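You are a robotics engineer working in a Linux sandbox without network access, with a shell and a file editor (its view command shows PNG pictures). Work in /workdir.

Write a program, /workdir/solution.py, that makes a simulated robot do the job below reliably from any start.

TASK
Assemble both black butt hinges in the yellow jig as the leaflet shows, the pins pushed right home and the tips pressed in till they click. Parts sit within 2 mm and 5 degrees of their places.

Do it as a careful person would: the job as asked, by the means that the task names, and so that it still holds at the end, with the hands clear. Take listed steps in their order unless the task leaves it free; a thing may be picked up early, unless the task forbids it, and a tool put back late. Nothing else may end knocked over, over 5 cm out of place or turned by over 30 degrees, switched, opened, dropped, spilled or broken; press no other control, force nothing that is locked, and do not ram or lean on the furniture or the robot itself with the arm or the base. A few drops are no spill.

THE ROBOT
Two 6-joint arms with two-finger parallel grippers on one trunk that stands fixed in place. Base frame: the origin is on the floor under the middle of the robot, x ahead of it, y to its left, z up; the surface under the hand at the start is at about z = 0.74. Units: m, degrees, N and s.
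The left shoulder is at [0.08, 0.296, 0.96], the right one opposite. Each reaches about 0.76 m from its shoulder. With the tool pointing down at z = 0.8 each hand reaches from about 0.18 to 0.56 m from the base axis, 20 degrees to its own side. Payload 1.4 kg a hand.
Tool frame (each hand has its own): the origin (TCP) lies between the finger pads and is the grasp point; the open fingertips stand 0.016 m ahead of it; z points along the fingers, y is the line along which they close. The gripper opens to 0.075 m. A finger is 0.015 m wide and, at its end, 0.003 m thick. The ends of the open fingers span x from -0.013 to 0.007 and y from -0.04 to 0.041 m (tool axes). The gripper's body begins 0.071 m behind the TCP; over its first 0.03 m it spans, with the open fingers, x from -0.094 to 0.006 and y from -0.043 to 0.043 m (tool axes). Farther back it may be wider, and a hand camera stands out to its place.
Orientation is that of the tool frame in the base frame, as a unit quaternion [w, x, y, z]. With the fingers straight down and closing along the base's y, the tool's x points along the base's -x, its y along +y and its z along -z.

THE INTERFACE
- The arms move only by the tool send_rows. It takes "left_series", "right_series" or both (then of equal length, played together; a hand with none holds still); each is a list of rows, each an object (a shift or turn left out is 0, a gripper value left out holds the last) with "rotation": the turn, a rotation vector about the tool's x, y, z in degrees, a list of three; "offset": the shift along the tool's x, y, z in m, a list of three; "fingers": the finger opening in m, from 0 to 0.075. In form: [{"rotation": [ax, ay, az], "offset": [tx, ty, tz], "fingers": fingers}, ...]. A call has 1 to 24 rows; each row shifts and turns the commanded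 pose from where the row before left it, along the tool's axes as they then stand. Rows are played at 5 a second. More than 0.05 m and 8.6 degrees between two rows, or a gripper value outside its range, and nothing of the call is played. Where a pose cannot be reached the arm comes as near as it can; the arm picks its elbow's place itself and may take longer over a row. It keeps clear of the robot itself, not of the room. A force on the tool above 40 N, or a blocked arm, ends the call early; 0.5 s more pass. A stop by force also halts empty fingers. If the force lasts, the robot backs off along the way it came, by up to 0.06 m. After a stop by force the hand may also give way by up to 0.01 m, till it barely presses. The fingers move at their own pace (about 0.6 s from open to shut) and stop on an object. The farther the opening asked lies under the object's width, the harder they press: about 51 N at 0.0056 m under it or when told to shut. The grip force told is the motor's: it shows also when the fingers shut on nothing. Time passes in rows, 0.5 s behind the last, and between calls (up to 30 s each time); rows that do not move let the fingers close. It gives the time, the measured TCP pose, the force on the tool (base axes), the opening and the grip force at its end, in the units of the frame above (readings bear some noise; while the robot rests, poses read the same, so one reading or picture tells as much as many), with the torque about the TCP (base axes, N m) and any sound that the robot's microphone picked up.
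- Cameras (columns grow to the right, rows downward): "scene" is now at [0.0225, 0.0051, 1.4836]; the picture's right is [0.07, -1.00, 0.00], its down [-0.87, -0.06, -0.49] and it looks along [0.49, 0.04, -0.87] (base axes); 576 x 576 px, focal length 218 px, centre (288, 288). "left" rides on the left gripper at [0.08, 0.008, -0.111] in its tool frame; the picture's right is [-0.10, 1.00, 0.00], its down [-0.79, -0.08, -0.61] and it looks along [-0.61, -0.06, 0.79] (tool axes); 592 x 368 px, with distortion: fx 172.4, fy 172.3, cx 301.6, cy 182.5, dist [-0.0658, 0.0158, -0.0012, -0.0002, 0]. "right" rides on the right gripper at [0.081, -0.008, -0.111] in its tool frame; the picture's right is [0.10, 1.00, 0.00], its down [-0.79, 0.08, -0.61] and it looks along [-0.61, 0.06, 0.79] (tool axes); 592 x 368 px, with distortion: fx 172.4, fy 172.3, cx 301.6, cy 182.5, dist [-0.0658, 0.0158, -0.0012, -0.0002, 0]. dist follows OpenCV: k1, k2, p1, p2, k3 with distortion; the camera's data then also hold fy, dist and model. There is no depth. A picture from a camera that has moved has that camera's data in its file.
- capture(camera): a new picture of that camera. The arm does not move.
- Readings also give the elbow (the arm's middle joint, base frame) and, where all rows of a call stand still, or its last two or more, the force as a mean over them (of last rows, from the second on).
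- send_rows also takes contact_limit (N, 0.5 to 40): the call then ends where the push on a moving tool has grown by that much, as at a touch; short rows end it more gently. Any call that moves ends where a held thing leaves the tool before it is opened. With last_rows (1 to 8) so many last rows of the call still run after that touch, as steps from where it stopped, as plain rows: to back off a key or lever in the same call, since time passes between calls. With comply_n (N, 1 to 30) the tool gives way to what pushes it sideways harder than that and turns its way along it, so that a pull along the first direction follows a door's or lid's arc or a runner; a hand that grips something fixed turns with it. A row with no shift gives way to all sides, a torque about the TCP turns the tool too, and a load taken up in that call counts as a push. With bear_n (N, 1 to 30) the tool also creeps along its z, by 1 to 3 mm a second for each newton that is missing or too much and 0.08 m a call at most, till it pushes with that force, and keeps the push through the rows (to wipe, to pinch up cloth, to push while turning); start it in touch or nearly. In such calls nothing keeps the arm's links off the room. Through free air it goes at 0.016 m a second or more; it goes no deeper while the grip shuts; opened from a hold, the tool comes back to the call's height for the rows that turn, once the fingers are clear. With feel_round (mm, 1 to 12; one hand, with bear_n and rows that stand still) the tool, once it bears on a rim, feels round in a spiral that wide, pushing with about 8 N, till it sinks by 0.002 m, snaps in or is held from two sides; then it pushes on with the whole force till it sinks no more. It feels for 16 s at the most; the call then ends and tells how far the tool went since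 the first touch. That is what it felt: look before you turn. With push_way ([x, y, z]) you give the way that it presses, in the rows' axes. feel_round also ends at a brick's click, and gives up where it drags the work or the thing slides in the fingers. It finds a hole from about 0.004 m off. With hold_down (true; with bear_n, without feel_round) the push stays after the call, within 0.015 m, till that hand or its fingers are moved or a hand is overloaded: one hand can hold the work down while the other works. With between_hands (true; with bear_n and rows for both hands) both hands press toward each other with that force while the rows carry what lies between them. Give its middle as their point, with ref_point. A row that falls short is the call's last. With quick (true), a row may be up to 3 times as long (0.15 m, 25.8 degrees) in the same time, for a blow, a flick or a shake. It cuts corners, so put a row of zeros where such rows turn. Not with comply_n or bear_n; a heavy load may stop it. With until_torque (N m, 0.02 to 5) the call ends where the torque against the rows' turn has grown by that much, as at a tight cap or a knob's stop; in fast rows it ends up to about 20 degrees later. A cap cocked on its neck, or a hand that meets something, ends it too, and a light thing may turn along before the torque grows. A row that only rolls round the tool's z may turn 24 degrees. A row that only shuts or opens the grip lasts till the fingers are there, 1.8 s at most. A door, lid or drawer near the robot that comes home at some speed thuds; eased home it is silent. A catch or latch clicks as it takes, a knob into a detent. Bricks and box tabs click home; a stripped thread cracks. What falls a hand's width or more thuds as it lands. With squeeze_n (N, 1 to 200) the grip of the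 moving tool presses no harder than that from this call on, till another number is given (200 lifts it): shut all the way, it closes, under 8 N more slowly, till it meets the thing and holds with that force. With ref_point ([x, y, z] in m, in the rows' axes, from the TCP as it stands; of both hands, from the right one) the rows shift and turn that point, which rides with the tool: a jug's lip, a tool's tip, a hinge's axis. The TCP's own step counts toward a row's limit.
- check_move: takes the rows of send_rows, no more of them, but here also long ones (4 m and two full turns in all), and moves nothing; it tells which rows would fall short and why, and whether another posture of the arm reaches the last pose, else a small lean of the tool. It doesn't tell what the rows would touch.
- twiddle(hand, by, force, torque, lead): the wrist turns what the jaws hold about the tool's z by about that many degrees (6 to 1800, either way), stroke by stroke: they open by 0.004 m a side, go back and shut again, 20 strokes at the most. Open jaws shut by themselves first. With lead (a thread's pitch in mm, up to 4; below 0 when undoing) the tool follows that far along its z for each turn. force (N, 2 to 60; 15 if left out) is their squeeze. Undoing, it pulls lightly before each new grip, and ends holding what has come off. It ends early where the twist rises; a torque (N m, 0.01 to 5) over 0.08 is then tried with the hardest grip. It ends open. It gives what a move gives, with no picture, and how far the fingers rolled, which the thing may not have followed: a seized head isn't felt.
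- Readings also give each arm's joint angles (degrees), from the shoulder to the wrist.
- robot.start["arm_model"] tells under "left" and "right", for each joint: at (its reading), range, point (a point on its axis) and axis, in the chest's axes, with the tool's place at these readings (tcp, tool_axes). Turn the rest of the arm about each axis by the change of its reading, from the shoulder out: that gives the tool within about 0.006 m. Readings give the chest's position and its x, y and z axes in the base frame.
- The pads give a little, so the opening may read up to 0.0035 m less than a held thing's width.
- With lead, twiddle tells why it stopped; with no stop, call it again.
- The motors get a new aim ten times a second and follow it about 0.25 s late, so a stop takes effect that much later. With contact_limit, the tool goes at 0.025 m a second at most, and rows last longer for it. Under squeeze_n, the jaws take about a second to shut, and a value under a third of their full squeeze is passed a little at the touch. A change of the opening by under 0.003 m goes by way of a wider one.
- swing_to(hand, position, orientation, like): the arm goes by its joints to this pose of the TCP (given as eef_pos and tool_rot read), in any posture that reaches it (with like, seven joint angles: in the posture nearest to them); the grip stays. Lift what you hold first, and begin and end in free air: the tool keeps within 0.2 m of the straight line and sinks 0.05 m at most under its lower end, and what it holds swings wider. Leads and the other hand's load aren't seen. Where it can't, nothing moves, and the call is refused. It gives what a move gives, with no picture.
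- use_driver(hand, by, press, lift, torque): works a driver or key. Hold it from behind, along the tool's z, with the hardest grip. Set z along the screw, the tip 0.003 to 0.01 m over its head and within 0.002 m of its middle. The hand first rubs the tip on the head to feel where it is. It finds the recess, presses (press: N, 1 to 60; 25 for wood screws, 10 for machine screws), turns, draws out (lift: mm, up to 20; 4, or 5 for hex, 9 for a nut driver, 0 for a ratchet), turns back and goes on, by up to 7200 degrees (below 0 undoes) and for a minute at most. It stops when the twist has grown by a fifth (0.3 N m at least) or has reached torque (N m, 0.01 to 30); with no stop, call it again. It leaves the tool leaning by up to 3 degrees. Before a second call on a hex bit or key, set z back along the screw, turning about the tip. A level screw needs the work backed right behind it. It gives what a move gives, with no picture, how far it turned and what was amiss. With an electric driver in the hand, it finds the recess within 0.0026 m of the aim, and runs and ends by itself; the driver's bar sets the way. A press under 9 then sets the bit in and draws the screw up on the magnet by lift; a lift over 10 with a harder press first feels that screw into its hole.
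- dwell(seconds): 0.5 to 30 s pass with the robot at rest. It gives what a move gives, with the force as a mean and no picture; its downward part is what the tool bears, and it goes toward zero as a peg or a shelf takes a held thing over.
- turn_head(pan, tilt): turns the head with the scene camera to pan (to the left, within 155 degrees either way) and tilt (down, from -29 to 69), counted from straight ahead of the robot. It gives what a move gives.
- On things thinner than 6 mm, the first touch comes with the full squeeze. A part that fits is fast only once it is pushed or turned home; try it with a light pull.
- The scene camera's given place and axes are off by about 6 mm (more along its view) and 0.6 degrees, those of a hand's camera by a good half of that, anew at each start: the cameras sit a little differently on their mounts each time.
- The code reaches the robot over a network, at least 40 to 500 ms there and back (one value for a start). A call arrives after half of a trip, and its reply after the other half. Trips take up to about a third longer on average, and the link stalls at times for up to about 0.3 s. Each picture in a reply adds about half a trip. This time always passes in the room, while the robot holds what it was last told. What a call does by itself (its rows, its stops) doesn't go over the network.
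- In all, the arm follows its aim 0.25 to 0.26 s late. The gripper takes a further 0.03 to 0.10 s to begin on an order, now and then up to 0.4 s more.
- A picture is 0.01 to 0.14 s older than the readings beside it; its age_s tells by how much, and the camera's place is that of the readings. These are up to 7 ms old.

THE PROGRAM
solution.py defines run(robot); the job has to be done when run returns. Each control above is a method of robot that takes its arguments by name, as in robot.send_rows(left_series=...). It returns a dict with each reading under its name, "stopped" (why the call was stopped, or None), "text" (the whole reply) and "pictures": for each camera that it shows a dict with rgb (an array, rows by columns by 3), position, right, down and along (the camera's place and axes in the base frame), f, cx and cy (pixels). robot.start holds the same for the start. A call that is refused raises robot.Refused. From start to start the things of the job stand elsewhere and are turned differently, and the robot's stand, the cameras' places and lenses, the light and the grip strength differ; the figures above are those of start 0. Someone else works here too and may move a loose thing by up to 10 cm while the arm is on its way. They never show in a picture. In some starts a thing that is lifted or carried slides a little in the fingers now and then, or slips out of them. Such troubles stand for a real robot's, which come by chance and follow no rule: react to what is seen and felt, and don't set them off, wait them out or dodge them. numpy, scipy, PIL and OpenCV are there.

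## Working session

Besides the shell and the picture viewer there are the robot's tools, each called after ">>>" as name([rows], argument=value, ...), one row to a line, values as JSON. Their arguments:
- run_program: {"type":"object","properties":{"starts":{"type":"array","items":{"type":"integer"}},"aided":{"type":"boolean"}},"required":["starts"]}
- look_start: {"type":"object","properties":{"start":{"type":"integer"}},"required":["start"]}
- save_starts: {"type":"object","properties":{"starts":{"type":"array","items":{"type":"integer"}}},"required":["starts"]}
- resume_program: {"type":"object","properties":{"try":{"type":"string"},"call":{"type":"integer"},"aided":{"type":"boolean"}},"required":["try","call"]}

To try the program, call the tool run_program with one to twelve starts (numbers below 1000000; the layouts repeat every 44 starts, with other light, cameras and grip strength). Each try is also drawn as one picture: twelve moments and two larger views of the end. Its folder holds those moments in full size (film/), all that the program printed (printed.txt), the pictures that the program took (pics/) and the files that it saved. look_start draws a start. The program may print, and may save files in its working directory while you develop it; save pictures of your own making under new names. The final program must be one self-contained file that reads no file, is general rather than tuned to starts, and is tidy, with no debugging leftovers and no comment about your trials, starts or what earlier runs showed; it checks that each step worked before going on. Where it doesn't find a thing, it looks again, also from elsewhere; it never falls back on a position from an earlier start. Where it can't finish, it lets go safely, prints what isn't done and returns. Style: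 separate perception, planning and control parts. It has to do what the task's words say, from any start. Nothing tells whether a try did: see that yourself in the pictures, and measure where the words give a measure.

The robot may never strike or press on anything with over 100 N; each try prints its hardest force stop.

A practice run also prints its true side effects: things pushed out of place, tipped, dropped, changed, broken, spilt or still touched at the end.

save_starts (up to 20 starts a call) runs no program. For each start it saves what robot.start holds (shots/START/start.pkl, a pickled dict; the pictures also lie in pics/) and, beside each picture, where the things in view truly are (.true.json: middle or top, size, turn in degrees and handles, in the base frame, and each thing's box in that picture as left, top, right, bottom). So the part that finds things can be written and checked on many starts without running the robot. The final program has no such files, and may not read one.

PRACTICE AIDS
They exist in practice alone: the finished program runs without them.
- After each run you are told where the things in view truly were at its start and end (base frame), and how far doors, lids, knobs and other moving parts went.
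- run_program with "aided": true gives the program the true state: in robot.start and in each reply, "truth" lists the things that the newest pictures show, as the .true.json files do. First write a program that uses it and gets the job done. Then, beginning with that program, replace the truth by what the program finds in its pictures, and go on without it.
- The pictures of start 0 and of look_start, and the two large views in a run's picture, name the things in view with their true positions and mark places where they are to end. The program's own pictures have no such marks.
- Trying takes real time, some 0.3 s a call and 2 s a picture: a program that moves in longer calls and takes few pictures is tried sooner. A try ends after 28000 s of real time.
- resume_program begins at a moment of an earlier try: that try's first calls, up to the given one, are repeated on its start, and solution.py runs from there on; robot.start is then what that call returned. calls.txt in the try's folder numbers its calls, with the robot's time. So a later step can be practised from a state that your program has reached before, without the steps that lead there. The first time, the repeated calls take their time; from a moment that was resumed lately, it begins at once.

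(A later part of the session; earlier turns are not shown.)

```bash
cd /workdir && cat src/e_plan.py src/f_control.py
```

```text
# ======================================================================================
# Planning: the arm's kinematics and its errors
# ======================================================================================

FOLDED_ELBOW = 146 * DEG     # bent much more, the arm meets the robot's trunk


class Kinematics:
    """The six moving joints of one arm, from the robot's own arm model."""

    def __init__(self, start, side):
        model = start["arm_model"][side]
        self.moving = [i for i, (low, high) in enumerate(model["range"]) if high > low]
        chest = pose(start["chest position"], np.array(start["chest axes"]).T)
        self.home = np.radians(model["at"])[self.moving]
        self.limits = np.radians(model["range"])[self.moving]
        self.points = apply(chest, np.array(model["point"])[self.moving])
        self.axes = unit(np.array(model["axis"])[self.moving]) @ chest[:3, :3].T
        self.tool = chest @ pose(model["tcp"], Rotation.from_matrix(np.array(model["tool_axes"]).T).as_matrix())
        self.wrist = apply(inverse(self.tool), self.points[3])      # in the tool frame
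        self.wrist_error = np.zeros(3)                              # how far it truly lies from where it is read

    def forward(self, angles):
        """The tool's pose, and its twist for each joint's turn."""
        turn, shift = np.eye(3), np.zeros(3)
        axes, points = np.empty((6, 3)), np.empty((6, 3))
        for i in range(6):
            axes[i], points[i] = turn @ self.axes[i], turn @ self.points[i] + shift
            turn = turn @ rot(self.axes[i] * (angles[i] - self.home[i]))
            shift = points[i] - turn @ self.points[i]
        tool = pose(shift, turn) @ self.tool
        return tool, np.vstack([np.cross(axes, tool[:3, 3] - points).T, axes.T])

    def solve(self, goal, angles):
        """Joint angles for a pose, sought from the given ones; None where it is out of reach."""
        scale = np.array([1, 1, 1, 0.2, 0.2, 0.2])
        for _ in range(25):
            tool, jacobian = self.forward(angles)
            miss = np.r_[goal[:3, 3] - tool[:3, 3], cv2.Rodrigues(goal[:3, :3] @ tool[:3, :3].T)[0].ravel()] * scale
            if np.linalg.norm(miss) < 3e-5:
                return angles
            jacobian = jacobian * scale[:, None]
            step = np.linalg.solve(jacobian.T @ jacobian + 2e-5 * np.eye(6), jacobian.T @ miss)
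            angles = np.clip(angles + step * min(1, 0.4 / np.abs(step).max()), *self.limits.T)
        return None

    def strain(self, goal):
        """Zero for a true pose in easy reach, one or more near a joint's end, infinite out of reach."""
        angles = self.solve(shifted(goal, -self.wrist_error), np.radians([0, 35, 80, 45, 90, 0]))
        if angles is None:
            return np.inf
        room = np.minimum(angles - self.limits[:, 0], self.limits[:, 1] - angles)
        room[2] = angles[2] - self.limits[2, 0]
        lacking = np.r_[np.radians([16, 16, 65, 16, 16, 14]) - room, angles[2] - FOLDED_ELBOW]
        return float(np.sum(np.maximum(lacking / np.radians([8, 8, 14, 8, 8, 6, 4]), 0) ** 2))


class ArmError:
    """Learns from the pictures how the true tool pose differs from the reading (a Gaussian process).

    The difference is a sum of joint offsets, the joints' play, an error common to the whole
    table, and a rest that changes slowly with the posture.
    """

    OFFSETS = np.radians([1.2, 1.2, 1.2, 2.0, 2.0, 3.0])
    PLAY = np.radians([0.2, 0.1, 0.1, 0.15, 0.25, 0.3])
    COMMON = spread(np.array([7, 7, 2]), np.array([0.3, 0.3, 1.0])) ** 2
    REST = spread(3, 0.7) ** 2

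    def __init__(self, kinematics):
        self.kinematics, self.states, self.errors, self.noises = kinematics, [], [], []
        self.precision = np.zeros((0, 0))

    def state(self, angles, travel):
        return angles, travel, self.kinematics.forward(angles)[1]

    def kernel(self, a, b):
        joints = self.OFFSETS ** 2 + self.PLAY ** 2 * np.exp(-np.abs(a[1] - b[1]) / (0.5 * DEG))
        near = np.exp(-0.5 * np.sum((a[0] - b[0]) ** 2) / (25 * DEG) ** 2)
        return (a[2] * joints) @ b[2].T + self.COMMON + near * self.REST

    def learn(self, angles, travel, error, covariance):
        self.states.append(self.state(angles, travel))
        self.errors.append(error)
        self.noises.append(covariance + spread(0.1, 0.05) ** 2)
        self.precision = np.linalg.inv(np.block([[self.kernel(a, b) + (noise if a is b else 0) for b in self.states]
                                                 for a, noise in zip(self.states, self.noises)]))

    def predict(self, angles, travel):
        """The expected error and its covariance."""
        here = self.state(angles, travel)
        if not self.states:
            return np.zeros(6), self.kernel(here, here)
        cross = np.hstack([self.kernel(here, state) for state in self.states])
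        gain = cross @ self.precision
        return gain @ np.concatenate(self.errors), self.kernel(here, here) - gain @ cross.T


# ======================================================================================
# Planning: grips and viewpoints
# ======================================================================================

DOWN = np.diag([-1.0, 1.0, -1.0])
CAMERA = np.array([80, 0, -111]) * MM       # about where a hand's camera sits, in the tool frame
LEANS = np.arange(0, 51, 5) * DEG
SLANTS = np.arange(0, 41, 5) * DEG


def astride(side, lean, slant):
    """The tool's axes for fingers that close across a hinge's axis, with the camera outward.

    The fingers lean away from the robot, about that axis, and slant toward the robot's middle;
    both lengthen the reach.
    """
    return rot(-lean * Y) @ rot(-side * slant * X) @ rot(-side * np.pi / 2 * Z) @ DOWN


def grip_on(side, along, depth, lean, slant):
    """The tool's pose in a part's axes: the pads meet the axis at y = along and reach depth beyond it."""
    axes = astride(side, 0, slant)
    pad = (FINGER_OUTLINE * [1, 0, 1] @ axes.T)[:, 1:]
    lowest = np.argmin(pad[:, 1])
    level = pad[lowest, 1] + depth
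    ends = [np.interp(level, edge[:, 1], edge[:, 0]) for edge in (pad[lowest::-1], pad[lowest:])]
    return pose(axes=rot(-lean * Y)) @ pose((0, along - np.mean(ends), -level), axes)


def handles(name, side):
    """Where a part can be held, best first: the place along its axis, and the greatest depth."""
    if name in LEAVES:
        return [(side * k * KNUCKLE_PITCH, 5.5 * MM) for k in ((0, 2, -2) if name == LEAF3 else (1, -1))]
    return np.array([(-8, 9), (-7.5, 4.5)] if name == PIN else [(11.5, 9), (9.5, 4.5)]) * MM


def grip_for(name, side, handle, lean, slant):
    """Leaves are held by a knuckle, as deep as the plate allows; pins and tips by the head."""
    along, depth = handle
    if name in LEAVES:
        rise = np.sin(lean) * (1 if name == LEAF3 else -1)
        room = KNUCKLE_RADIUS - PLATE_THICKNESS + min(KNUCKLE_RADIUS * rise, (KNUCKLE_RADIUS + 2.8 * MM) * rise)
        depth = min(room / np.cos(lean), depth)
    return grip_on(side, along, depth, lean, slant)


STRADDLE = 22 * MM          # the fingers' opening on the way to and from a part
HAND_POINTS = np.concatenate([zoom(solid.corners.reshape(2, 2, 2, 3), (5, 3, 1, 1), order=1).reshape(-1, 3) for solid in
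                              hand_shape(STRADDLE) + [box((55, 105), (-25, 25), (-135, -90), HIDDEN)]])


def has_room(tool, obstacles):
    points = apply(tool, HAND_POINTS)
    return points[:, 2].min() > TABLE_Z and all(body.distances(points).min() > -0.7 * MM for body in obstacles)


def tipped(seat, angle):
    """A two-knuckle leaf's pose with its outer edge on the seat and its knuckles raised."""
    edge = apply(seat, SHAPES[LEAF2][0].corners.min(axis=0))
    return shifted(turned_about(seat, edge, -angle * seat[:3, 1]), PLATE_THICKNESS * np.sin(angle) * seat[:3, 0])


def transfer_cost(name, slant, first, second):
    """How awkward it is to take a part with one lean and to bring it with another."""
    turn, cost = second - first, (first ** 2 + second ** 2) / (60 * DEG) ** 2
    if name == LEAF3:
        return np.inf if turn else cost + (slant / (45 * DEG)) ** 2 + ((first - 12 * DEG) / (28 * DEG)) ** 4
    if name == LEAF2:
        return np.inf if turn < 0 else (cost + (slant / (35 * DEG)) ** 2 + (max(first, 0) / (9 * DEG)) ** 4
                                        + (turn / (16 * DEG)) ** 2)
    return cost + ((slant - 28 * DEG) / (20 * DEG)) ** 2


def plan_transfer(kinematics, sides, part, seat, obstacles):
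    """The grip for taking a part, and the part's pose for bringing it to a seat; None where there is none.

    A pin or tip may be turned about its axis on the way, and a two-knuckle leaf may arrive
    tipped, where the seat needs a greater lean than the grip can have.
    """
    leans = np.arange(-16, 50, 4) * DEG
    for side in sides:
        for handle in handles(part.name, side):
            plans = []
            for slant in SLANTS:
                grips = [grip_for(part.name, side, handle, lean, slant) for lean in leans]
                taking = [kinematics.strain(part.pose @ grip) for grip in grips]
                bringing = [kinematics.strain(seat @ grip) for grip in grips]
                for first, second in itertools.product(range(len(leans)), repeat=2):
                    cost = taking[first] + bringing[second] + transfer_cost(part.name, slant, leans[first], leans[second])
                    if cost < 12:
                        plans.append((cost, grips[first], leans[second] - leans[first]))
            for _, grip, turn in sorted(plans, key=lambda plan: plan[0]):
                arrival = tipped(seat, turn) if part.name == LEAF2 else seat @ pose(axes=rot(-turn * Y))
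                if has_room(part.pose @ grip, obstacles) and has_room(arrival @ grip, obstacles):
                    return grip, arrival
    return None


def easiest(kinematics, choices):
    """Of (cost, pose) pairs, the pose with the least cost and strain together."""
    cost, tool = min(((cost + kinematics.strain(tool), tool) for cost, tool in choices), key=lambda pair: pair[0],
                     default=(np.inf, None))
    if cost > 12:
        raise Trouble("a place is out of the arm's reach")
    return tool


def viewpoint(kinematics, side, point, distance, wide=False):
    """A tool pose from which the hand's camera looks down on a point, as steeply as the reach allows.

    The camera stands beside the hand, and sees the hinges end on; for a wide view it may also
    stand on the robot's side of the hand, and then sees far to the left and right.
    """
    bearing = rot(np.arctan2(*(point - kinematics.points[0])[1::-1]) * Z)
    stances = [(1.8 * wide + (aside / (60 * DEG)) ** 2, astride(side, lean, 0), -side * np.tan(aside))
               for lean in np.arange(0, 66, 5) * DEG for aside in np.array([0, 15, 30, 42]) * DEG if aside <= lean]
    stances += [(0, rot(-lean * Y) @ DOWN, 0) for lean in LEANS if wide]
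    choices = []
    for cost, axes, aside in stances:
        ray = bearing @ axes @ unit((-0.2, aside, 1))
        choices.append((cost + (np.arccos(-ray[2]) / (30 * DEG)) ** 2,
                        pose(point - distance * ray, bearing @ axes) @ pose(-CAMERA)))
    return easiest(kinematics, choices)


def plan_push(kinematics, side, seat):
    """The tool's pose with the fingers' slanted edges against a head that is home, and where they touch."""
    def against(lean, slant):
        upper, lower = FINGER_OUTLINE[:2] * [1, 0, 1] @ astride(side, 0, slant).T
        touch = lower + (upper - lower) * 5 * MM / (upper - lower)[2]
        return seat @ pose(axes=rot(-lean * Y)) @ pose(side * HEAD_LENGTH * Y - touch, astride(side, 0, slant))

    tool = easiest(kinematics, (((lean / (45 * DEG)) ** 2 + ((slant - 32 * DEG) / (15 * DEG)) ** 2, against(lean, slant))
                                for lean, slant in itertools.product(LEANS, SLANTS[3:])))
    return tool, apply(inverse(tool) @ seat, side * HEAD_LENGTH * Y)


# ======================================================================================
# Control: one arm
# ======================================================================================

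OPEN = 0.075
JOINT_STIFFNESS = np.array([80, 80, 80, 10, 10, 10])      # N m per radian


class Arm:
    """Moves are given in true poses; the arm turns them into commands for its soft joints."""

    def __init__(self, robot, name):
        self.robot, self.name, self.side = robot, name, 1 if name == "left" else -1
        self.kinematics = Kinematics(robot.start, name)
        self.error = ArmError(self.kinematics)
        self.angles, self.travel = self.kinematics.home, np.zeros(6)
        self.note(robot.start)
        self.command = self.reading
        self.lead = np.zeros(6)     # how far the command lies from the reading in free air
        self.mount = None           # the camera's pose in the tool frame
        self.held = None            # the part in the fingers
        self.hold = None            # its pose in the tool frame
        self.clicks = 0             # how many snaps were heard during this arm's moves

    def note(self, reply):
        w, x, y, z = reply[f"{self.name}_tool_rot"]
        self.reading = pose(reply[f"{self.name}_eef_pos"], Rotation.from_quat([x, y, z, w]).as_matrix())
        angles = np.radians(reply[f"{self.name}_joint angles"])[self.kinematics.moving]
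        self.travel = self.travel + np.abs(angles - self.angles)
        self.angles, self.reply = angles, reply
        self.gap = reply[f"{self.name}_finger_gap"]
        self.force = np.array(reply[f"{self.name}_force"])

    @property
    def tool(self):
        """The best guess of the true tool pose."""
        return twisted(self.reading, self.error.predict(self.angles, self.travel)[0])

    def learn(self, tool, covariance):
        """Takes in where a picture shows the tool to be."""
        self.error.learn(self.angles, self.travel, twist_between(self.reading, tool), covariance)
        self.kinematics.wrist_error = apply(tool - self.reading, self.kinematics.wrist)

    def reading_at(self, goal):
        """What the arm would read at a true pose."""
        reading, angles = twisted(goal, twist_between(self.tool, self.reading)), self.angles
        for _ in range(2):
            angles = self.kinematics.solve(reading, angles)
            if angles is None:
                raise Trouble(f"a pose is out of the {self.name} arm's reach")
            travel = self.travel + np.abs(angles - self.angles)
            reading = twisted(goal, -self.error.predict(angles, travel)[0])
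        return reading

    def call(self, control, **arguments):
        try:
            self.note(getattr(self.robot, control)(**arguments))
        except self.robot.Refused as refusal:
            self.command = twisted(self.reading, self.lead)
            raise Trouble(f"the {self.name} arm refused a move: {refusal}") from refusal
        self.clicks += any(sound in str(self.reply.get("heard")) for sound in ("snap", "click"))
        if stop := self.reply["stopped"] or ("out of reach" in self.reply["text"] and "fell short of a pose"):
            self.command = self.reading
            raise (Blocked if "blocked" in stop else Trouble)(f"the {self.name} arm {stop}")

    def capture(self):
        return Picture(self.robot.capture(camera=self.name)["pictures"][self.name])

    def swing(self, goal):
        x, y, z, w = Rotation.from_matrix(goal[:3, :3]).as_quat()
        self.call("swing_to", hand=self.name, position=goal[:3, 3].tolist(), orientation=[float(v) for v in (w, x, y, z)])
        self.command = goal

    def play(self, commands, step=25 * MM, fingers=None):
        """Leads the command along straight lines, by at most step a row; a long way ends slowly."""
        rows = []
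        for command in commands:
            twist = twist_between(self.command, command)
            count = int(max(np.linalg.norm(twist[:3]) / step, np.linalg.norm(twist[3:]) / (7 * DEG))) + 1
            ease = [0.55, 0.3, 0.15] if step > 10 * MM and count > 1 else [1]
            for share in [1] * (count - 1) + ease:
                following = twisted(self.command, twist * share / count)
                change, self.command = inverse(self.command) @ following, following
                rows.append({"offset": change[:3, 3].tolist(), "rotation": (rot_vector(change[:3, :3]) / DEG).tolist()})
        if fingers is not None:
            rows[0]["fingers"] = float(fingers)
        for first in range(0, len(rows), 24):
            self.call("send_rows", **{f"{self.name}_series": rows[first:first + 24]})

    def move(self, *goals, **options):
        """Goes through true poses."""
        self.play([twisted(self.reading_at(goal), self.lead) for goal in goals], **options)

    def settle(self, goal, within=1.0, tries=5, point=(0, 0, 0)):
        """Corrects the command till a point of the tool rests within so many mm of its true goal."""
        for _ in range(tries):
            lead = twist_between(self.reading, self.command)
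            if np.linalg.norm((lead - self.lead)[:3]) > 32 * MM:
                self.play([twisted(self.reading, self.lead)], step=5 * MM)
                raise Trouble(f"something is in the {self.name} hand's way")
            tool = self.tool
            miss = twist_between(tool, goal)
            if (np.all(np.abs(apply(goal, point) - apply(tool, point)) < np.multiply(within, MM))
                    and np.abs(miss[3:]).max() < max(np.min(within), 0.8) * DEG):
                self.lead = (self.lead + lead) / 2
                return True
            self.play([twisted(self.command, 0.7 * miss)], step=5 * MM)
        return False

    def reach(self, goal, within=1.0, tries=5, point=(0, 0, 0), **options):
        self.move(goal, **options)
        return self.settle(goal, within, tries, point)

    def fingers(self, gap):
        self.play([self.command], fingers=gap)

    def short(self, goal, way):
        """How far the tool still has to go along a way."""
        return (goal[:3, 3] - self.tool[:3, 3]) @ way

    def feed(self, goal, way, till, slack, steer):
        """Follows a line to till short of its goal; False where the tool falls behind by the slack."""
        lag = 0.0
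        while (short := self.short(goal, way)) > till:
            stride = min(slack / 3, 3 * MM + short / 15, short - till + 1.5 * MM)
            aside = twist_between(self.tool, shifted(goal, -short * way))
            self.play([twisted(self.command, steer * aside + np.r_[stride * way, 0, 0, 0])], step=3 * MM)
            lag += stride - (short - self.short(goal, way))
            if lag > slack:
                return False
        return True

    def loaded(self, force, point):
        """The command at which the joints exert that much more force at a point of the tool."""
        tool, jacobian = self.kinematics.forward(self.angles)
        torques = jacobian.T @ np.r_[force, np.cross(tool[:3, :3] @ point, force)]
        angles = self.kinematics.solve(self.command, self.angles)
        if angles is None:
            raise Trouble(f"the {self.name} arm cannot push any harder there")
        before, after = (self.kinematics.forward(angles + share * torques / JOINT_STIFFNESS)[0] for share in (0, 1))
        return twisted(self.command, twist_between(before, after))

    def press(self, goal, way, point, force, rock=0.0):
        """Raises the push step by step till a force or a click, and takes it back; False where nothing held against it."""
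        commands, met, clicks = [self.command], True, self.clicks
        try:
            while met and 3 * len(commands) <= force and self.clicks == clicks:
                commands.append(self.loaded(3 * way, point))
                self.play(commands[-1:], step=5 * MM)
                met = self.short(goal, way) > -(9 + 1.5 * len(commands)) * MM
            if met and rock and self.clicks == clicks:
                across = np.cross(way, Z)
                self.play([shifted(commands[-1], rock * side) for side in (-Z, Z, 2 * across, -2 * across, 0 * Z)],
                          step=3 * MM)
            self.play(commands[-2::-1], step=8 * MM)
        except Blocked:
            self.play(commands[:1], step=3 * MM)
        return met

    def sway(self, goal, way, across):
        """Slides what bears on an edge a little to either side; True once it has sunk past the edge."""
        start, short = self.command, self.short(goal, way)
        for side in np.array([1, -1]) * np.copysign(1, self.short(goal, across)):
            for _ in range(14):
                if self.short(goal, side * across) < -5 * MM or self.short(goal, way) < short - 1.5 * MM:
                    break
                self.play([self.loaded(0.8 * side * across + 0.1 * way, np.zeros(3))], step=2 * MM)
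        self.play([start], step=4 * MM)
        return self.short(goal, way) < short - 1.5 * MM
```

```bash
cd /workdir && sed -n 1,290p src/g_job.py
```

```text
# ======================================================================================
# The job: what lies where
# ======================================================================================

ORDER = (LEAF3, LEAF2, PIN, TIP)
ATTEMPTS = 7
CLEAR_Z = TABLE_Z + 52 * MM         # nothing on the table but the leaflet stands this high
PUSHES = {PIN: 9, TIP: 15}          # N that bring a head home


class Hinge:
    """A nest of the jig, the parts that were put in, and the names of those found to sit well."""

    def __init__(self, label, place):
        self.label, self.place, self.parts, self.checked = label, place, {}, set()

    def seat(self, name):
        """Where a part belongs; all go by the three-knuckle leaf as it lies."""
        if name == LEAF3:
            return self.place
        along = {LEAF2: 0, PIN: -HINGE_HALF_LENGTH, TIP: HINGE_HALF_LENGTH}[name]
        return self.parts[LEAF3].pose @ pose(along * Y)

    def bodies(self):
        return [*self.parts.values(), *([body_of(SHADE, self.place)] if LEAF2 in self.parts else [])]


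class Bench:
    """What is known of the table, kept up to date from the pictures."""

    def __init__(self, fixtures):
        self.fixtures, self.loose = fixtures, []
        self.lost = {}              # for a kind of part, where one of them went astray
        self.taken_from = None      # where the last part was picked up
        self.hinges = [Hinge(label, fixtures[JIG].pose @ pose(nest)) for label, nest in zip(("far", "near"), NESTS)]
        self.leaflet = Body("leaflet", LEAFLET_SPACE, fixtures[JIG].pose)

    def scene(self):
        return [*self.fixtures.values(), *self.loose, *(body for hinge in self.hinges for body in hinge.bodies())]

    def obstacles(self, part):
        return [self.leaflet, *(body for body in self.scene() if body is not part)]

    def slots(self, name):
        return [self.fixtures[HOLDERS[name]].pose @ pose(np.array(slot) * MM) for slot in SLOTS[name]]

    def open_seats(self, name):
        """The poses in which a leaf may have come to lie in a nest."""
        seats = [hinge.place for hinge in self.hinges if name in LEAVES and name not in hinge.parts]
        return seats + [tipped(seat, 19 * DEG) for seat in seats if name == LEAF2]

    def in_slot(self, part):
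        return any(np.abs(part.corners() - part.at(slot).corners()).max() < 6 * MM for slot in self.slots(part.name))

    def free_slot(self, part, near):
        """A slot with no other part in it; of two, the one near a point."""
        def crowding(slot):
            centre = part.at(slot).centre()
            room = min([np.linalg.norm(centre - other.centre()) for other in self.loose if other is not part] + [0.04])
            return 0.1 * np.linalg.norm(centre - near) - room

        return min(self.slots(part.name), key=crowding)

    def give_up(self, hinge, name):
        """A part is not in its place after all, and has to be looked for."""
        self.lost[name] = hinge.parts.pop(name).centre()
        hinge.checked.discard(name)

    def look(self, arm, spot, unknowns=(), firm=False):
        """Takes a picture, and finds in it the tool's true pose, the held part's and those of the unknowns.

        The fixture nearest to the spot tells where the camera is; where that is very much in
        doubt, the others help. With firm, the hold is taken as known.
        """
        picture, tool = arm.capture(), arm.tool
        root = np.linalg.cholesky(arm.error.predict(arm.angles, arm.travel)[1] + spread(0.7, 0.4) ** 2)
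        anchor = min(self.fixtures.values(), key=lambda body: body.distances(spot[None])[0])
        held = [arm.held] if arm.held else []
        scene = [body for body in self.scene() if np.linalg.norm(body.pose[:3, 3] - tool[:3, 3]) < 0.45] + held
        hand, views = Body("hand", hand_shape(arm.gap, 1.0), tool), []
        for doubt in (1, 2, 3.5):
            moving = [copy.copy(unknown) for unknown in unknowns]
            for part in held:
                part.pose = tool @ arm.hold
                moving.append(Unknown(part, np.zeros((6, 6)), held=True) if firm else in_hand(part, tool, doubt))
            view = View(picture, Unknown(hand.at(tool), doubt * root), arm.mount, scene, moving)
            wide = doubt * np.linalg.norm(root[:3]) > 10 * MM
            agreement = view.register([body for body in self.fixtures.values() if body is anchor or wide and body in scene])
            view.fit([anchor])
            agreement = max(agreement, view.support(anchor))
            holding = view.support(arm.held) if held and not firm else 1
            if agreement > (0.35 if wide or doubt > 1 else 0.2):
                surprise = 0.05 * doubt + 0.01 * np.sum((doubt * view.carrier.steps) ** 2)
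                views.append((min(view.size(anchor) / 100, 2) * agreement + holding - surprise, view))
            if agreement > 0.55 and holding > 0.65:
                break
        if not views:
            raise Trouble(f"the {anchor.name} is not where the {arm.name} camera should see it")
        view = max(views, key=lambda pair: pair[0])[1]
        view.update()
        tool = view.carrier.body.pose
        arm.learn(tool, view.covariance)
        if held and view.support(arm.held) > 0.4:
            arm.hold = inverse(tool) @ arm.held.pose
        return view

    def survey(self, arm, name, spot):
        """Looks down on a spot, renews the list of the loose parts around it, and gives those of that kind.

        Where a part is out of its slot, a second picture from the side settles at which height it lies.
        """
        names = LEAVES if name in LEAVES else (name,)
        spot = np.array([min(spot[0], self.fixtures[JIG].pose[0, 3] + 60 * MM), spot[1], TABLE_Z + 22 * MM])
        above = viewpoint(arm.kinematics, arm.side, spot, 0.22, wide=True)
        travel(arm, above, fingers=OPEN)
        self.loose = [part for part in self.loose
                      if part.name not in names or np.abs(part.centre() - spot).max() > 0.22]
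        expected = [body_of(kind, place) for kind in names for place in self.slots(kind) + self.open_seats(kind)
                    if np.abs(place[:3, 3] - spot).max() < 0.22]
        paint = SHAPES[name][0].paint
        search = PartSearch(self.look(arm, spot), paint)
        candidates = [(merit, part) for merit, part in search.candidates(names, spot, expected)
                      if self.leaflet.distances(part.centre()[None])[0] > -20 * MM]
        found = search.best(candidates)
        if strays := [part for part in found if not self.in_slot(part)]:
            aside = 70 * MM * unit(strays[0].pose[:3, 0] * [1, 1, 0])
            places = [shifted(above, sign * aside) for sign in (-1, 1)]
            travel(arm, easiest(arm.kinematics, [(0, place) for place in places if has_room(place, [self.leaflet])]))
            second = PartSearch(self.look(arm, spot), paint)
            found = search.best([(merit + 1.5 * second.merit(part, 0.6, 1), part) for merit, part in candidates])
        self.loose += found
        return [part for part in found if part.name == name]


def raised(arm, tool):
    """The pose lifted, where needed, till the fingers and what they hold clear all on the table."""
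    points = apply(tool, np.concatenate([solid.corners for solid in hand_shape(arm.gap)[:4]]))
    if arm.held:
        points = np.r_[points, arm.held.at(tool @ arm.hold).corners()]
    return shifted(tool, max(CLEAR_Z - points[:, 2].min(), 0) * Z)


def travel(arm, goal, **options):
    """Goes up, then across to over the goal."""
    above = raised(arm, arm.tool)
    if above[2, 3] > arm.tool[2, 3] + 4 * MM:
        arm.reach(above, within=5, step=12 * MM)
    arm.reach(raised(arm, goal), within=4, **options)


def backed(tool, distance):
    return tool @ pose(-distance * Z)


# ======================================================================================
# The job: finding, taking and putting down
# ======================================================================================

def sightings(bench, arm, name):
    """Yields loose parts of a kind, looking from one spot after another; one that went astray comes first."""
    holder, jig = (bench.fixtures[kind].pose[:3, 3] for kind in (HOLDERS[name], JIG))
    around = np.array([(0, 0, 0), (-0.03, 0.09, 0), (-0.03, -0.09, 0), (-0.12, 0, 0), (0.08, 0, 0)])
    left = sum(name not in hinge.parts for hinge in bench.hinges)
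    spots = [(spot, False) for spot in (*(holder + around), (holder + jig) / 2, jig)]
    if name in bench.lost:
        spots = [(spot, True) for spot in bench.lost[name] + around] + spots
    for spot, strays_only in spots:
        try:
            parts = bench.survey(arm, name, spot)
        except Trouble as trouble:
            print(f"{name}: {trouble}")
            continue
        if strays_only and len(parts) < left:
            parts = [part for part in parts if not bench.in_slot(part)]
        yield from sorted(parts, key=lambda part: (bench.in_slot(part), np.linalg.norm(part.centre() - jig)))


def fetch(bench, arm, name, seat):
    """Takes a part for a seat, and gives the grip and the pose in which the part is to arrive.

    A part that cannot be gripped as the seat needs is first laid in a slot of its holder.
    """
    for _ in range(3):
        for part in sightings(bench, arm, name):
            obstacles, slot = bench.obstacles(part), bench.free_slot(part, part.centre())
            if plan := plan_transfer(arm.kinematics, [arm.side], part, seat, obstacles):
                take(bench, arm, part, plan[0])
                return plan
            if plan := plan_transfer(arm.kinematics, [arm.side, -arm.side], part, slot, obstacles):
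                take(bench, arm, part, plan[0])
                put_down(bench, arm, plan[1])
                break
            print(f"{name}: no grip reaches the one at {part.centre().round(3)}")
        else:
            break
    raise Trouble(f"no {name} can be taken")


def take(bench, arm, part, grip):
    """Grips a loose part and lifts it."""
    spot = bench.lost[part.name] = bench.taken_from = part.centre()
    travel(arm, backed(part.pose @ grip, 22 * MM), fingers=STRADDLE)
    for distance, slack, within in ((22, 3.0, 2.0), (4, 1.0, 1.3), (0, 1.0, (1.5, 1.2, 0.6))):
        before = part.pose
        if bench.look(arm, spot, [lying(part, slack, slack)]).support(part) < 0.3:
            part.pose = before
            if distance:        # at the last look the fingers hide too much to be sure
                raise Trouble(f"the {part.name} is not where it was")
        arm.reach(backed(part.pose @ grip, distance * MM), within, tries=6, step=8 * MM)
    arm.fingers(0.0)
    if not 8 * MM < arm.gap < 15 * MM:
        raise Trouble(f"the fingers did not close on the {part.name}")
    hold = inverse(arm.tool) @ part.pose
    hold[1, 3] = 0
    hold[:3, :3] = rot(np.cross(hold[:3, 1], unit(hold[:3, 1] * [1, 0, 1]))) @ hold[:3, :3]
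    bench.loose.remove(part)
    del bench.lost[part.name]
    arm.held, arm.hold = part, hold
    arm.reach(raised(arm, arm.tool), within=5, step=10 * MM)
    bench.look(arm, spot)


def let_go(arm):
    """Opens the fingers and draws them back along their own length."""
    arm.held = None
    arm.fingers(STRADDLE)
    arm.reach(backed(arm.tool, 22 * MM), within=4, step=8 * MM)


def put_down(bench, arm, place):
    """Lays the held part in a slot of its holder."""
    for height in (30 * MM, 10 * MM):
        travel(arm, shifted(place, height * Z) @ inverse(arm.hold))
        bench.look(arm, place[:3, 3])
        arm.reach(shifted(place, 10 * MM * Z) @ inverse(arm.hold), step=8 * MM)
    arm.feed(place @ inverse(arm.hold), -Z, 0.5 * MM, 12 * MM, 0.4)
    arm.held.pose = place
    bench.loose.append(arm.held)
    let_go(arm)


def free_hand(bench, arm):
    """After a trouble: puts back what the hand still holds, or notes where it was lost."""
    try:
        if arm.held and arm.gap > 1.5 * MM:
            put_down(bench, arm, bench.free_slot(arm.held, bench.taken_from))
    except Trouble as trouble:
        print(f"putting back: {trouble}")
    try:
        if arm.held:
            bench.lost[arm.held.name] = arm.held.at(arm.tool @ arm.hold).centre()
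            if arm.gap > 1.5 * MM:
                arm.feed(shifted(arm.tool, (TABLE_Z - arm.tool[2, 3]) * Z), -Z, 20 * MM, 15 * MM, 0.2)
        let_go(arm)
    except Trouble as trouble:
        print(f"letting go: {trouble}")
    arm.held = None


# ======================================================================================
# The job: putting the parts in
# ======================================================================================

LEAF_OFFSETS = [(0, 0, 0), (0, 1.2, 0), (0, -1.2, 0), (-1.2, 0, 0), (1.2, 0, 0)]
BORE_OFFSETS = [(0, 0, 0), (0, 0, 0), (0, 0, -1.5), (0, 0, 1.5), (1.3, 0, 0), (-1.3, 0, 0)]


def sight(bench, arm, spot, low):
    """Finds how the held part now lies in the fingers, and the fingers before the jig.

    Low over the yellow jig a tip's own outline is too faint to go by, while a pin's point
    stands out against the hinge.
    """
    part = arm.held
    view = bench.look(arm, spot, firm=low and part.name == TIP)
    if view.support(part) < 0.35 and part.name in LEAVES:
        raise Trouble(f"the {part.name} has shifted in the fingers")
    if low and part.name == PIN:
        arm.hold = inverse(view.carrier.body.pose) @ with_point_seen(view, part)


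def approaches(bench, arm, arrival, way, clear, offsets, point=(0, 0, 0)):
    """Lines the held part up, clear short of its arrival, once for each offset; yields the tool's goal."""
    def tool_for(aim, short):
        return shifted(aim, -short * way) @ inverse(arm.hold)

    spot = arrival[:3, 3]
    for offset in offsets:
```

```bash
cd /workdir && sed -n 290,560p src/g_job.py; cat dev/build.py; cat dev/full.py
```

```text
    for offset in offsets:
        aim = shifted(arrival, np.array(offset) * MM)
        travel(arm, tool_for(aim, clear + 8 * MM))
        sight(bench, arm, spot, low=False)
        arm.reach(tool_for(aim, clear + 5 * MM), within=1.5, step=6 * MM)
        sight(bench, arm, spot, low=True)
        arm.reach(tool_for(aim, clear + 1 * MM), within=1 + np.abs(way), step=4 * MM)
        for _ in range(3):
            sight(bench, arm, spot, low=True)
            before = arm.command
            arm.settle(tool_for(aim, clear), within=0.7 + 1.5 * np.abs(way), tries=8, point=apply(arm.hold, point))
            if np.linalg.norm(twist_between(before, arm.command)[:3]) < 1.5 * MM:
                break
        yield tool_for(aim, 0)
        arm.reach(tool_for(aim, clear + 5 * MM), within=3, step=6 * MM)
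    raise Trouble(f"the {arm.held.name} does not go into its place")


def lay_leaf(bench, arm, hinge, grip, arrival):
    leaf = arm.held
    clearance = hinge.place[:3, :3] @ ((-0.4, 0, 0) if leaf.name == LEAF3 else (0.4, 0.6, 0)) * MM
    for goal in approaches(bench, arm, shifted(arrival, clearance), -Z, 15 * MM, LEAF_OFFSETS):
        arm.feed(goal, -Z, 0.5 * MM, 15 * MM, 0.4)
        if arm.short(goal, -Z) > 2.5 * MM and arm.sway(goal, -Z, hinge.place[:3, 1]):
            arm.feed(goal, -Z, 0.5 * MM, 12 * MM, 0.2)
        if arm.short(goal, -Z) < 3 * MM:
            break
    leaf.pose, hinge.parts[leaf.name] = hinge.seat(leaf.name), leaf
    let_go(arm)


def insert_pin(bench, arm, hinge, grip, arrival):
    """Leads the pin halfway in, takes a new grip farther out on its head, and pushes it home."""
    pin, way = arm.held, arrival[:3, 1]
    for goal in approaches(bench, arm, arrival, way, PIN_LENGTH + 2 * MM, BORE_OFFSETS, PIN_LENGTH * Y):
        if arm.feed(goal, way, PIN_LENGTH - 9 * MM, 13 * MM, 0.5):
            break
    try:
        slide_in(arm, goal, way, 52 * MM)
        pin.pose = shifted(arrival, -arm.short(goal, way) * way)
        goal = shifted(arrival @ grip, -3.5 * MM * way - 0.4 * MM * Z)
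        grip_anew(bench, arm, hinge, inverse(arrival) @ goal)
        slide_in(arm, goal, way, 4 * MM)
        arm.press(goal, way, arm.hold[:3, 3], PUSHES[PIN])
    except Trouble:
        if arm.gap > 1.5 * MM and arm.held:
            hinge.checked -= set(LEAVES)
            arm.reach(shifted(goal, -(PIN_LENGTH + 10 * MM) * way), within=5, step=6 * MM)
        if arm.held and (arm.gap > 1.5 * MM or arm.short(goal, way) > PIN_LENGTH - 20 * MM):
            raise
    pin.pose, hinge.parts[PIN] = shifted(arrival, -max(arm.short(goal, way), 0) * way), pin
    let_go(arm)


def grip_anew(bench, arm, hinge, grip):
    """Lets the half-inserted pin settle in its bore, so that the fingers do not lever the hinge."""
    pin, arm.held = arm.held, None
    hinge.parts[PIN] = pin
    arm.fingers(STRADDLE)
    arm.reach(pin.pose @ grip, within=2, step=5 * MM)
    bench.look(arm, pin.pose[:3, 3], [Unknown(pin, spread(np.array([0.2, 2, 0.2]), 0.05))])
    arm.reach(pin.pose @ grip, within=(0.8, 1.5, 0.8), tries=8, step=5 * MM)
    arm.fingers(0.0)
    if arm.gap < 8 * MM:
        raise Trouble("the fingers did not close on the pin")
    arm.held, arm.hold = hinge.parts.pop(PIN), inverse(grip)


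def slide_in(arm, goal, way, till):
    """Feeds the pin through the knuckles, easing it a little each time that it binds."""
    for nudge in ((0, 0, 0), (0, 0, -3), (3, 0, 3), (-6, 0, 0), (3, 0, 3), (0, 0, -3)):
        if any(nudge):
            arm.play([shifted(arm.command, np.array(nudge) * MM - 20 * MM * way)], step=5 * MM)
        if arm.feed(goal, way, till, 20 * MM, 0.4) or arm.short(goal, way) < till + 4 * MM:
            return
    raise Trouble("the pin jams in the knuckles")


def insert_tip(bench, arm, hinge, grip, arrival):
    """Presses the tip in till it clicks, or till it holds against a light pull."""
    tip, way, clicks = arm.held, -arrival[:3, 1], arm.clicks
    for goal in approaches(bench, arm, arrival, way, STEM_LENGTH + 3 * MM, BORE_OFFSETS[:4], -STEM_LENGTH * Y):
        arm.feed(goal, way, 2 * MM, 9 * MM, 0.5)
        arm.press(goal, way, arm.hold[:3, 3], PUSHES[TIP])
        if arm.clicks > clicks or not arm.feed(shifted(goal, -8 * MM * way), -way, 0, 21 * MM, 0.3):
            break
    tip.pose, hinge.parts[TIP] = arrival, tip
    let_go(arm)


def push_home(bench, arm, hinge, name):
    """Sees whether a pin or tip is home, and while it is not, pushes it with the edges of the nearly shut fingers."""
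    part, limit = hinge.parts[name], {PIN: 0.7 * MM, TIP: 0.2 * MM}[name]
    for push in range(4):
        if part.name == TIP or standing_out(hinge, name) < 10 * MM:
            if measure_head(bench, arm, hinge, name) < limit + push * 0.3 * MM:
                return
        if push == 3:
            raise Trouble(f"the {name} stays short of home")
        seat, out = hinge.seat(name), standing_out(hinge, name)
        way = -arm.side * seat[:3, 1]
        goal, touch = plan_push(arm.kinematics, arm.side, seat)
        travel(arm, shifted(goal, -(out + 9 * MM) * way), fingers=3 * MM)
        bench.look(arm, seat[:3, 3])
        arm.reach(shifted(goal, -(out + 8 * MM) * way), within=(1, 2, 1.5), step=8 * MM)
        arm.feed(goal, way, -3 * MM, 9 * MM + out / 4, 0.6)
        met = arm.press(goal, way, touch, PUSHES[name], rock=3 * MM if push or name == TIP else 0)
        arm.reach(shifted(goal, -(out + 7 * MM) * way), within=4, step=8 * MM)
        part.pose = seat
        if not met:
            bench.give_up(hinge, name)
            raise Trouble(f"the {name} is no longer in the hinge")


def standing_out(hinge, name):
    """How far a pin or tip is thought to stand out from its seat."""
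    return np.linalg.norm(hinge.parts[name].pose[:3, 3] - hinge.seat(name)[:3, 3])


# ======================================================================================
# The job: the checks
# ======================================================================================

def check_leaves(bench, arm, hinge):
    """Sees by their screw holes whether the leaves lie flat in the nest, from a second place if they do not seem to."""
    doubtful = [hinge.parts[name] for name in LEAVES if name in hinge.parts]
    for distance, shift in ((0.16, 20 * MM), (0.14, 0)):
        travel(arm, viewpoint(arm.kinematics, arm.side, apply(hinge.place, shift * Y), distance), fingers=OPEN)
        picture = bench.look(arm, hinge.place[:3, 3]).picture
        for leaf in list(doubtful):
            offsets = hole_offsets(picture, leaf.at(hinge.place))
            near = np.all(np.abs(offsets[:, :2]) < np.array([2.8, 1.7]) * MM, axis=1)
            if near[:2].any() and near.sum() > 1:
                leaf.pose = hinge.place @ pose(np.median(offsets[near], axis=0))
                doubtful.remove(leaf)
                hinge.checked.add(leaf.name)
        if not doubtful:
            return
    for leaf in doubtful:
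        bench.give_up(hinge, leaf.name)
    raise Trouble(f"the {doubtful[0].name} does not lie flat in its nest")


def measure_head(bench, arm, hinge, name):
    """How far the head of a pin or tip stands out from the end of its nest."""
    outward = arm.side * hinge.place[:3, 1]
    end = shifted(hinge.seat(name), -((hinge.parts[LEAF3].pose - hinge.place)[:3, 3] @ outward) * outward)
    travel(arm, viewpoint(arm.kinematics, arm.side, end[:3, 3] + 10 * MM * outward, 0.13), fingers=OPEN)
    gap = head_gap(bench.look(arm, end[:3, 3]).picture, end[:3, 3], outward)
    if gap < -3 * MM:
        raise Trouble("the hinge has moved in its nest")
    hinge.parts[name].pose = shifted(hinge.seat(name), max(gap, 0) * outward)
    return gap


# ======================================================================================
# The job: the order of the steps
# ======================================================================================

class Hands:
    """The left hand serves the leaves and tips, the right the pins; only one is at the jig at a time."""

    def __init__(self, bench, left, right):
        self.bench, self.left, self.right, self.busy = bench, left, right, None

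    def for_part(self, name):
        arm = self.right if name == PIN else self.left
        if self.busy is not arm:
            self.stand_by()
        self.busy = arm
        return arm

    def stand_by(self):
        if self.busy:
            rack = self.bench.fixtures[PIN_RACK if self.busy is self.right else TIP_RACK]
            travel(self.busy, viewpoint(self.busy.kinematics, self.busy.side, rack.pose[:3, 3], 0.26, wide=True), fingers=OPEN)
        self.busy = None


def do_step(bench, arm, hinge, name):
    if name not in hinge.parts:
        grip, arrival = fetch(bench, arm, name, hinge.seat(name))
        {PIN: insert_pin, TIP: insert_tip}.get(name, lay_leaf)(bench, arm, hinge, grip, arrival)
    if name in LEAVES:
        check_leaves(bench, arm, hinge)
    else:
        push_home(bench, arm, hinge, name)
        hinge.checked.add(name)


def assemble(bench, hands, hinge):
    """Does the hinge's open steps in the leaflet's order, each till its check passes."""
    failures = dict.fromkeys(ORDER, 0)
    while name := next((name for name in ORDER if name not in hinge.checked), None):
        if failures[name] == ATTEMPTS:
            return
        try:
            do_step(bench, hands.for_part(name), hinge, name)
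        except Trouble as trouble:
            print(f"{hinge.label} hinge, {name}: {trouble}")
            failures[name] += 1
            free_hand(bench, hands.busy)


def inspect(bench, hands):
    """Does the checks of the heads again, since later steps may have jarred them; the pins, which sit looser, come last."""
    for name, hinge in itertools.product((TIP, PIN), bench.hinges):
        if name in hinge.checked:
            hinge.checked.remove(name)
            assemble(bench, hands, hinge)


def get_ready(robot, arm):
    """Moves an arm out of the head's view, and calibrates its camera."""
    shots = [(Picture(robot.start["pictures"][arm.name]), arm.gap)]
    for place in ((0.27, 0.4, 0.97), (0.33, 0.44, 0.92), (0.24, 0.42, 1.0)):
        try:
            arm.swing(pose(np.multiply(place, (1, arm.side, 1)), DOWN))
            shots.append((arm.capture(), arm.gap))
            arm.mount = calibrate(inverse(arm.reading) @ shots[-1][0].pose, shots)
            return
        except Trouble as trouble:
            print(trouble)
    raise Trouble(f"the {arm.name} arm could not be made ready")


def find_bench(robot):
    for turn in (None, (0, 55), (-15, 62), (15, 62), (0, 67)):
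        if turn:
            robot.turn_head(pan=turn[0], tilt=turn[1])
        try:
            return Bench(find_fixtures(Picture(robot.capture(camera="scene")["pictures"]["scene"])))
        except Trouble as trouble:
            print(trouble)
    raise Trouble("the jig and the holders were not found")


def finish(bench, hands):
    for hinge in bench.hinges:
        assemble(bench, hands, hinge)
    inspect(bench, hands)
    undone = [f"{name} of the {hinge.label} hinge" for hinge in bench.hinges for name in ORDER if name not in hinge.checked]
    print("Not done: " + ", ".join(undone) if undone else "Both hinges are assembled.")
    hands.stand_by()


def run(robot):
    try:
        arms = [Arm(robot, name) for name in ("left", "right")]
        for arm in arms:
            get_ready(robot, arm)
        bench = find_bench(robot)
        finish(bench, Hands(bench, *arms))
    except (Trouble, robot.Refused) as trouble:
        print(f"Stopped: {trouble}")
# usage: build.py [experiment.py [run_dir checkpoint]] | final
import sys, base64, zlib; sys.path.insert(0,'/workdir/dev')
from lib import *
s=source()
if sys.argv[1]!='final':
    s+=open('/workdir/dev/harness.py').read()
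    if len(sys.argv)>2:
        blob=pickle.load(open(sys.argv[2]+'/log.pkl','rb'))['states'][sys.argv[3]]
        st=pickle.loads(blob)
        s+='\nimport base64, zlib\nBLOB=zlib.decompress(base64.b64decode(%r))\n'%base64.b64encode(zlib.compress(blob)).decode()
    s+='\n'+open(sys.argv[1]).read()
open('/workdir/solution.py','w').write(s); compile(s,'solution.py','exec'); print(len(s))
_run, _feed, _head_gap, _press, _sway, _plan, _survey, _point, _for_part = run, Arm.feed, head_gap, Arm.press, Arm.sway, plan_transfer, Bench.survey, with_point_seen, Hands.for_part
MAXT = 5
class Abort(Exception): pass
def feed(self, goal, way, till, slack, steer):
    n = self.robot.n; ok = _feed(self, goal, way, till, slack, steer)
    say(f'   feed {ok} c{n}-{self.robot.n} short {self.short(goal, way) / MM:.1f} till {till / MM:.1f} miss', fmt(twist_between(goal, self.tool) * U), 'F', fmt(self.force), 'lead', fmt(twist_between(self.reading, self.command) * U, 0))
    if not ok and self.short(goal, way) > till + 2.5 * MM: SUM.append(f'{self.short(goal, way) / MM:.0f}!')
    return ok
def trace(self, n, goal):
    err = self.error.predict(self.angles, self.travel)[0]; out = []
    for c in CALLS[n:]:
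        r = c[3]
        if f'{self.name}_eef_pos' in r:
            out.append(fmt((np.array(r[f'{self.name}_eef_pos']) + err[:3] - goal[:3, 3]) * 1000) + 'F' + fmt(r[f'{self.name}_force'], 0) + (str(r.get('heard') or '')))
            if r.get('heard'): SUM.append(f'{r["heard"]}{abs(r[self.name + "_force"][1]):.0f}')
    return ' '.join(out)
def press(self, goal, *a, **k):
    n = len(CALLS); ok = _press(self, goal, *a, **k); say('   press', ok, trace(self, n, goal)); SUM.append('P'); return ok
def sway(self, goal, *a, **k):
    n = len(CALLS); ok = _sway(self, goal, *a, **k); say('   sway', ok, trace(self, n, goal)); SUM.append('sway' + '-+'[int(ok)]); return ok
def head_gap(*a):
    g = _head_gap(*a); say(f'   gap {g / MM:.2f}'); SUM.append(f'g{g / MM:.1f}'); return g
_holes = hole_offsets
def hole_offsets(p, leaf):
    o = _holes(p, leaf); say('   holes', leaf.name[:3], ' '.join(fmt(x[:2] * 1000) if np.isfinite(x[0]) else '-' for x in o)); return o
def with_point_seen(view, pin):
    p = _point(view, pin); d = (apply(p, PIN_LENGTH * Y) - apply(pin.pose, PIN_LENGTH * Y)) * 1000
    if d.any(): say('   point', fmt(d)); SUM.append(f'pt{d[2]:.0f}')
    return p
def plan_transfer(kin, sides, part, seat, obstacles):
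    t0 = time.process_time(); plan = _plan(kin, sides, part, seat, obstacles)
    if not plan: say('   no plan', sides); SUM.append('noplan'); return plan
    grip, arrival = plan; z = grip[:3, 2]; z2 = (inverse(seat) @ arrival @ grip)[:3, 2]
    t = f'(s{np.arcsin(abs(z[1])) / DEG:.0f} l{np.arctan2(z[0], -z[2]) / DEG:.0f}>{np.arctan2(z2[0], -z2[2]) / DEG:.0f})'
    if part.name == LEAF2: SUM.append(t)
    say('   plan', t, sides, 'grip', fmt(grip[:3, 3] * 1000), f'strain {kin.strain(part.pose @ grip):.1f} {kin.strain(arrival @ grip):.1f} {time.process_time() - t0:.1f}s'); return plan
def survey(self, arm, name, point):
    t0 = time.process_time(); parts = _survey(self, arm, name, point)
    for b in parts:
        say('   see', b.name, fmt(b.centre() * 1000), 'yaw', round(heading(b.pose) / DEG, 1), 'tilt', round(np.arccos(min(b.pose[2, 2], 1)) / DEG, 1), self.in_slot(b), truth_of(self, arm.robot, b), f'{time.process_time() - t0:.1f}s')
        if not self.in_slot(b): SUM.append('stray')
    if not parts: SUM.append('none')
    return parts
def for_part(self, name):
    checkpoint(self.bench, self); say(f'=== {name} c{self.left.robot.n} t={self.left.robot.t}'); SUM.append('|' + {LEAF3: '3', LEAF2: '2'}.get(name, name[0]))
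    if sum(s.startswith('<') for s in SUM) > MAXT or self.left.robot.n > 1300: raise Abort()
    return _for_part(self, name)
_print = print
def say(*a): NOTES.append(' '.join(map(str, a)))
def print(*a):
    say('>>', *a); t = ' '.join(map(str, a))
    if 'left the tool' in t: t = 'SLIP' if not t.startswith('   !!') else '   **'
    SUM.append('<' + t[-300:].split('leaf: ')[-1].split('pin: ')[-1].split('tip: ')[-1] + '>') if not t.startswith(('   **', '   !!')) else None
Arm.feed, Arm.press, Arm.sway, Bench.survey, Hands.for_part = feed, press, sway, survey, for_part
@guarded
def _go(robot):
    try:
        if 'BLOB' in globals(): finish(*restore(robot, BLOB))
        else: _run(robot)
    except Abort: SUM.append('ABORT')
def run(robot):
    _go(robot); open('notes.txt', 'w').write('\n'.join(NOTES) + '\n'); _print(' '.join(SUM), f'calls={len(CALLS)} t={CALLS[-1][3].get("t")}')
```

```bash
cd /workdir && grep -n "===\|>>" runs/027_start206/notes.txt | cut -c1-200; echo; grep -n "===\|>>" runs/027_start209/notes.txt | cut -c1-200; cat dev/st.sh
```

```text
1:=== three-knuckle leaf c5 t=3.6
16:=== two-knuckle leaf c43 t=56.0
32:=== pin c78 t=104.5
41:>>    !! call 100 stopped: stopped in row 12 (right hand): the held thing left the tool; the commanded pose is now the measured one
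42:>> far hinge, pin: the right arm stopped in row 12 (right hand): the held thing left the tool; the commanded pose is now the measured one
43:=== pin c102 t=142.1
55:>> far hinge, pin: something is in the right hand's way
56:>> putting back: something is in the right hand's way
58:=== pin c139 t=199.8
91:=== tip c239 t=342.8
105:>>    ** call 278 heard: snap
109:=== three-knuckle leaf c286 t=407.7
123:=== two-knuckle leaf c325 t=464.7
140:=== pin c366 t=526.0
158:=== tip c432 t=614.8
171:>>    ** call 468 heard: snap
175:=== tip c474 t=675.7
178:=== tip c476 t=679.1
181:=== pin c478 t=682.5
184:=== pin c481 t=693.0
192:>> Both hinges are assembled.

1:=== three-knuckle leaf c5 t=3.8
16:=== two-knuckle leaf c40 t=59.6
25:>>    !! call 63 stopped: stopped in row 1 (left hand): the held thing left the tool; the commanded pose is now the measured one
26:>> far hinge, two-knuckle leaf: the left arm stopped in row 1 (left hand): the held thing left the tool; the commanded pose is now the measured one
27:=== two-knuckle leaf c66 t=99.1
45:=== pin c111 t=164.4
64:>> far hinge, pin: something is in the right hand's way
65:=== pin c195 t=289.4
68:=== tip c202 t=296.6
81:>>    ** call 236 heard: snap
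85:=== three-knuckle leaf c246 t=366.3
100:=== two-knuckle leaf c290 t=432.7
117:=== pin c335 t=502.8
135:=== tip c404 t=603.6
147:>>    ** call 442 heard: snap
151:=== tip c449 t=672.0
154:=== tip c452 t=677.0
157:=== pin c454 t=680.8
165:=== pin c481 t=728.8
168:>> Both hinges are assembled.
#!/bin/bash
# usage: st.sh run startcall [width]  : notes of one step
awk -v k="c$2" '/^===/{on=($(NF-1)==k)} on' /workdir/runs/$1*/notes.txt | sed 's/ tilt90 z\[[^]]*\]//g; s/ z\[[^]]*\]//g; s/ [0-9.]*s$//; s/three-knuckle leaf/3k/g; s/two-knuckle leaf/2k/g; s/approaches/appr/; s/\.0 / /g; s/\.0\]/]/g; s/-0\([] ]\)/0\1/g; s/surprise/S/' | cut -c1-${3:-260}
```

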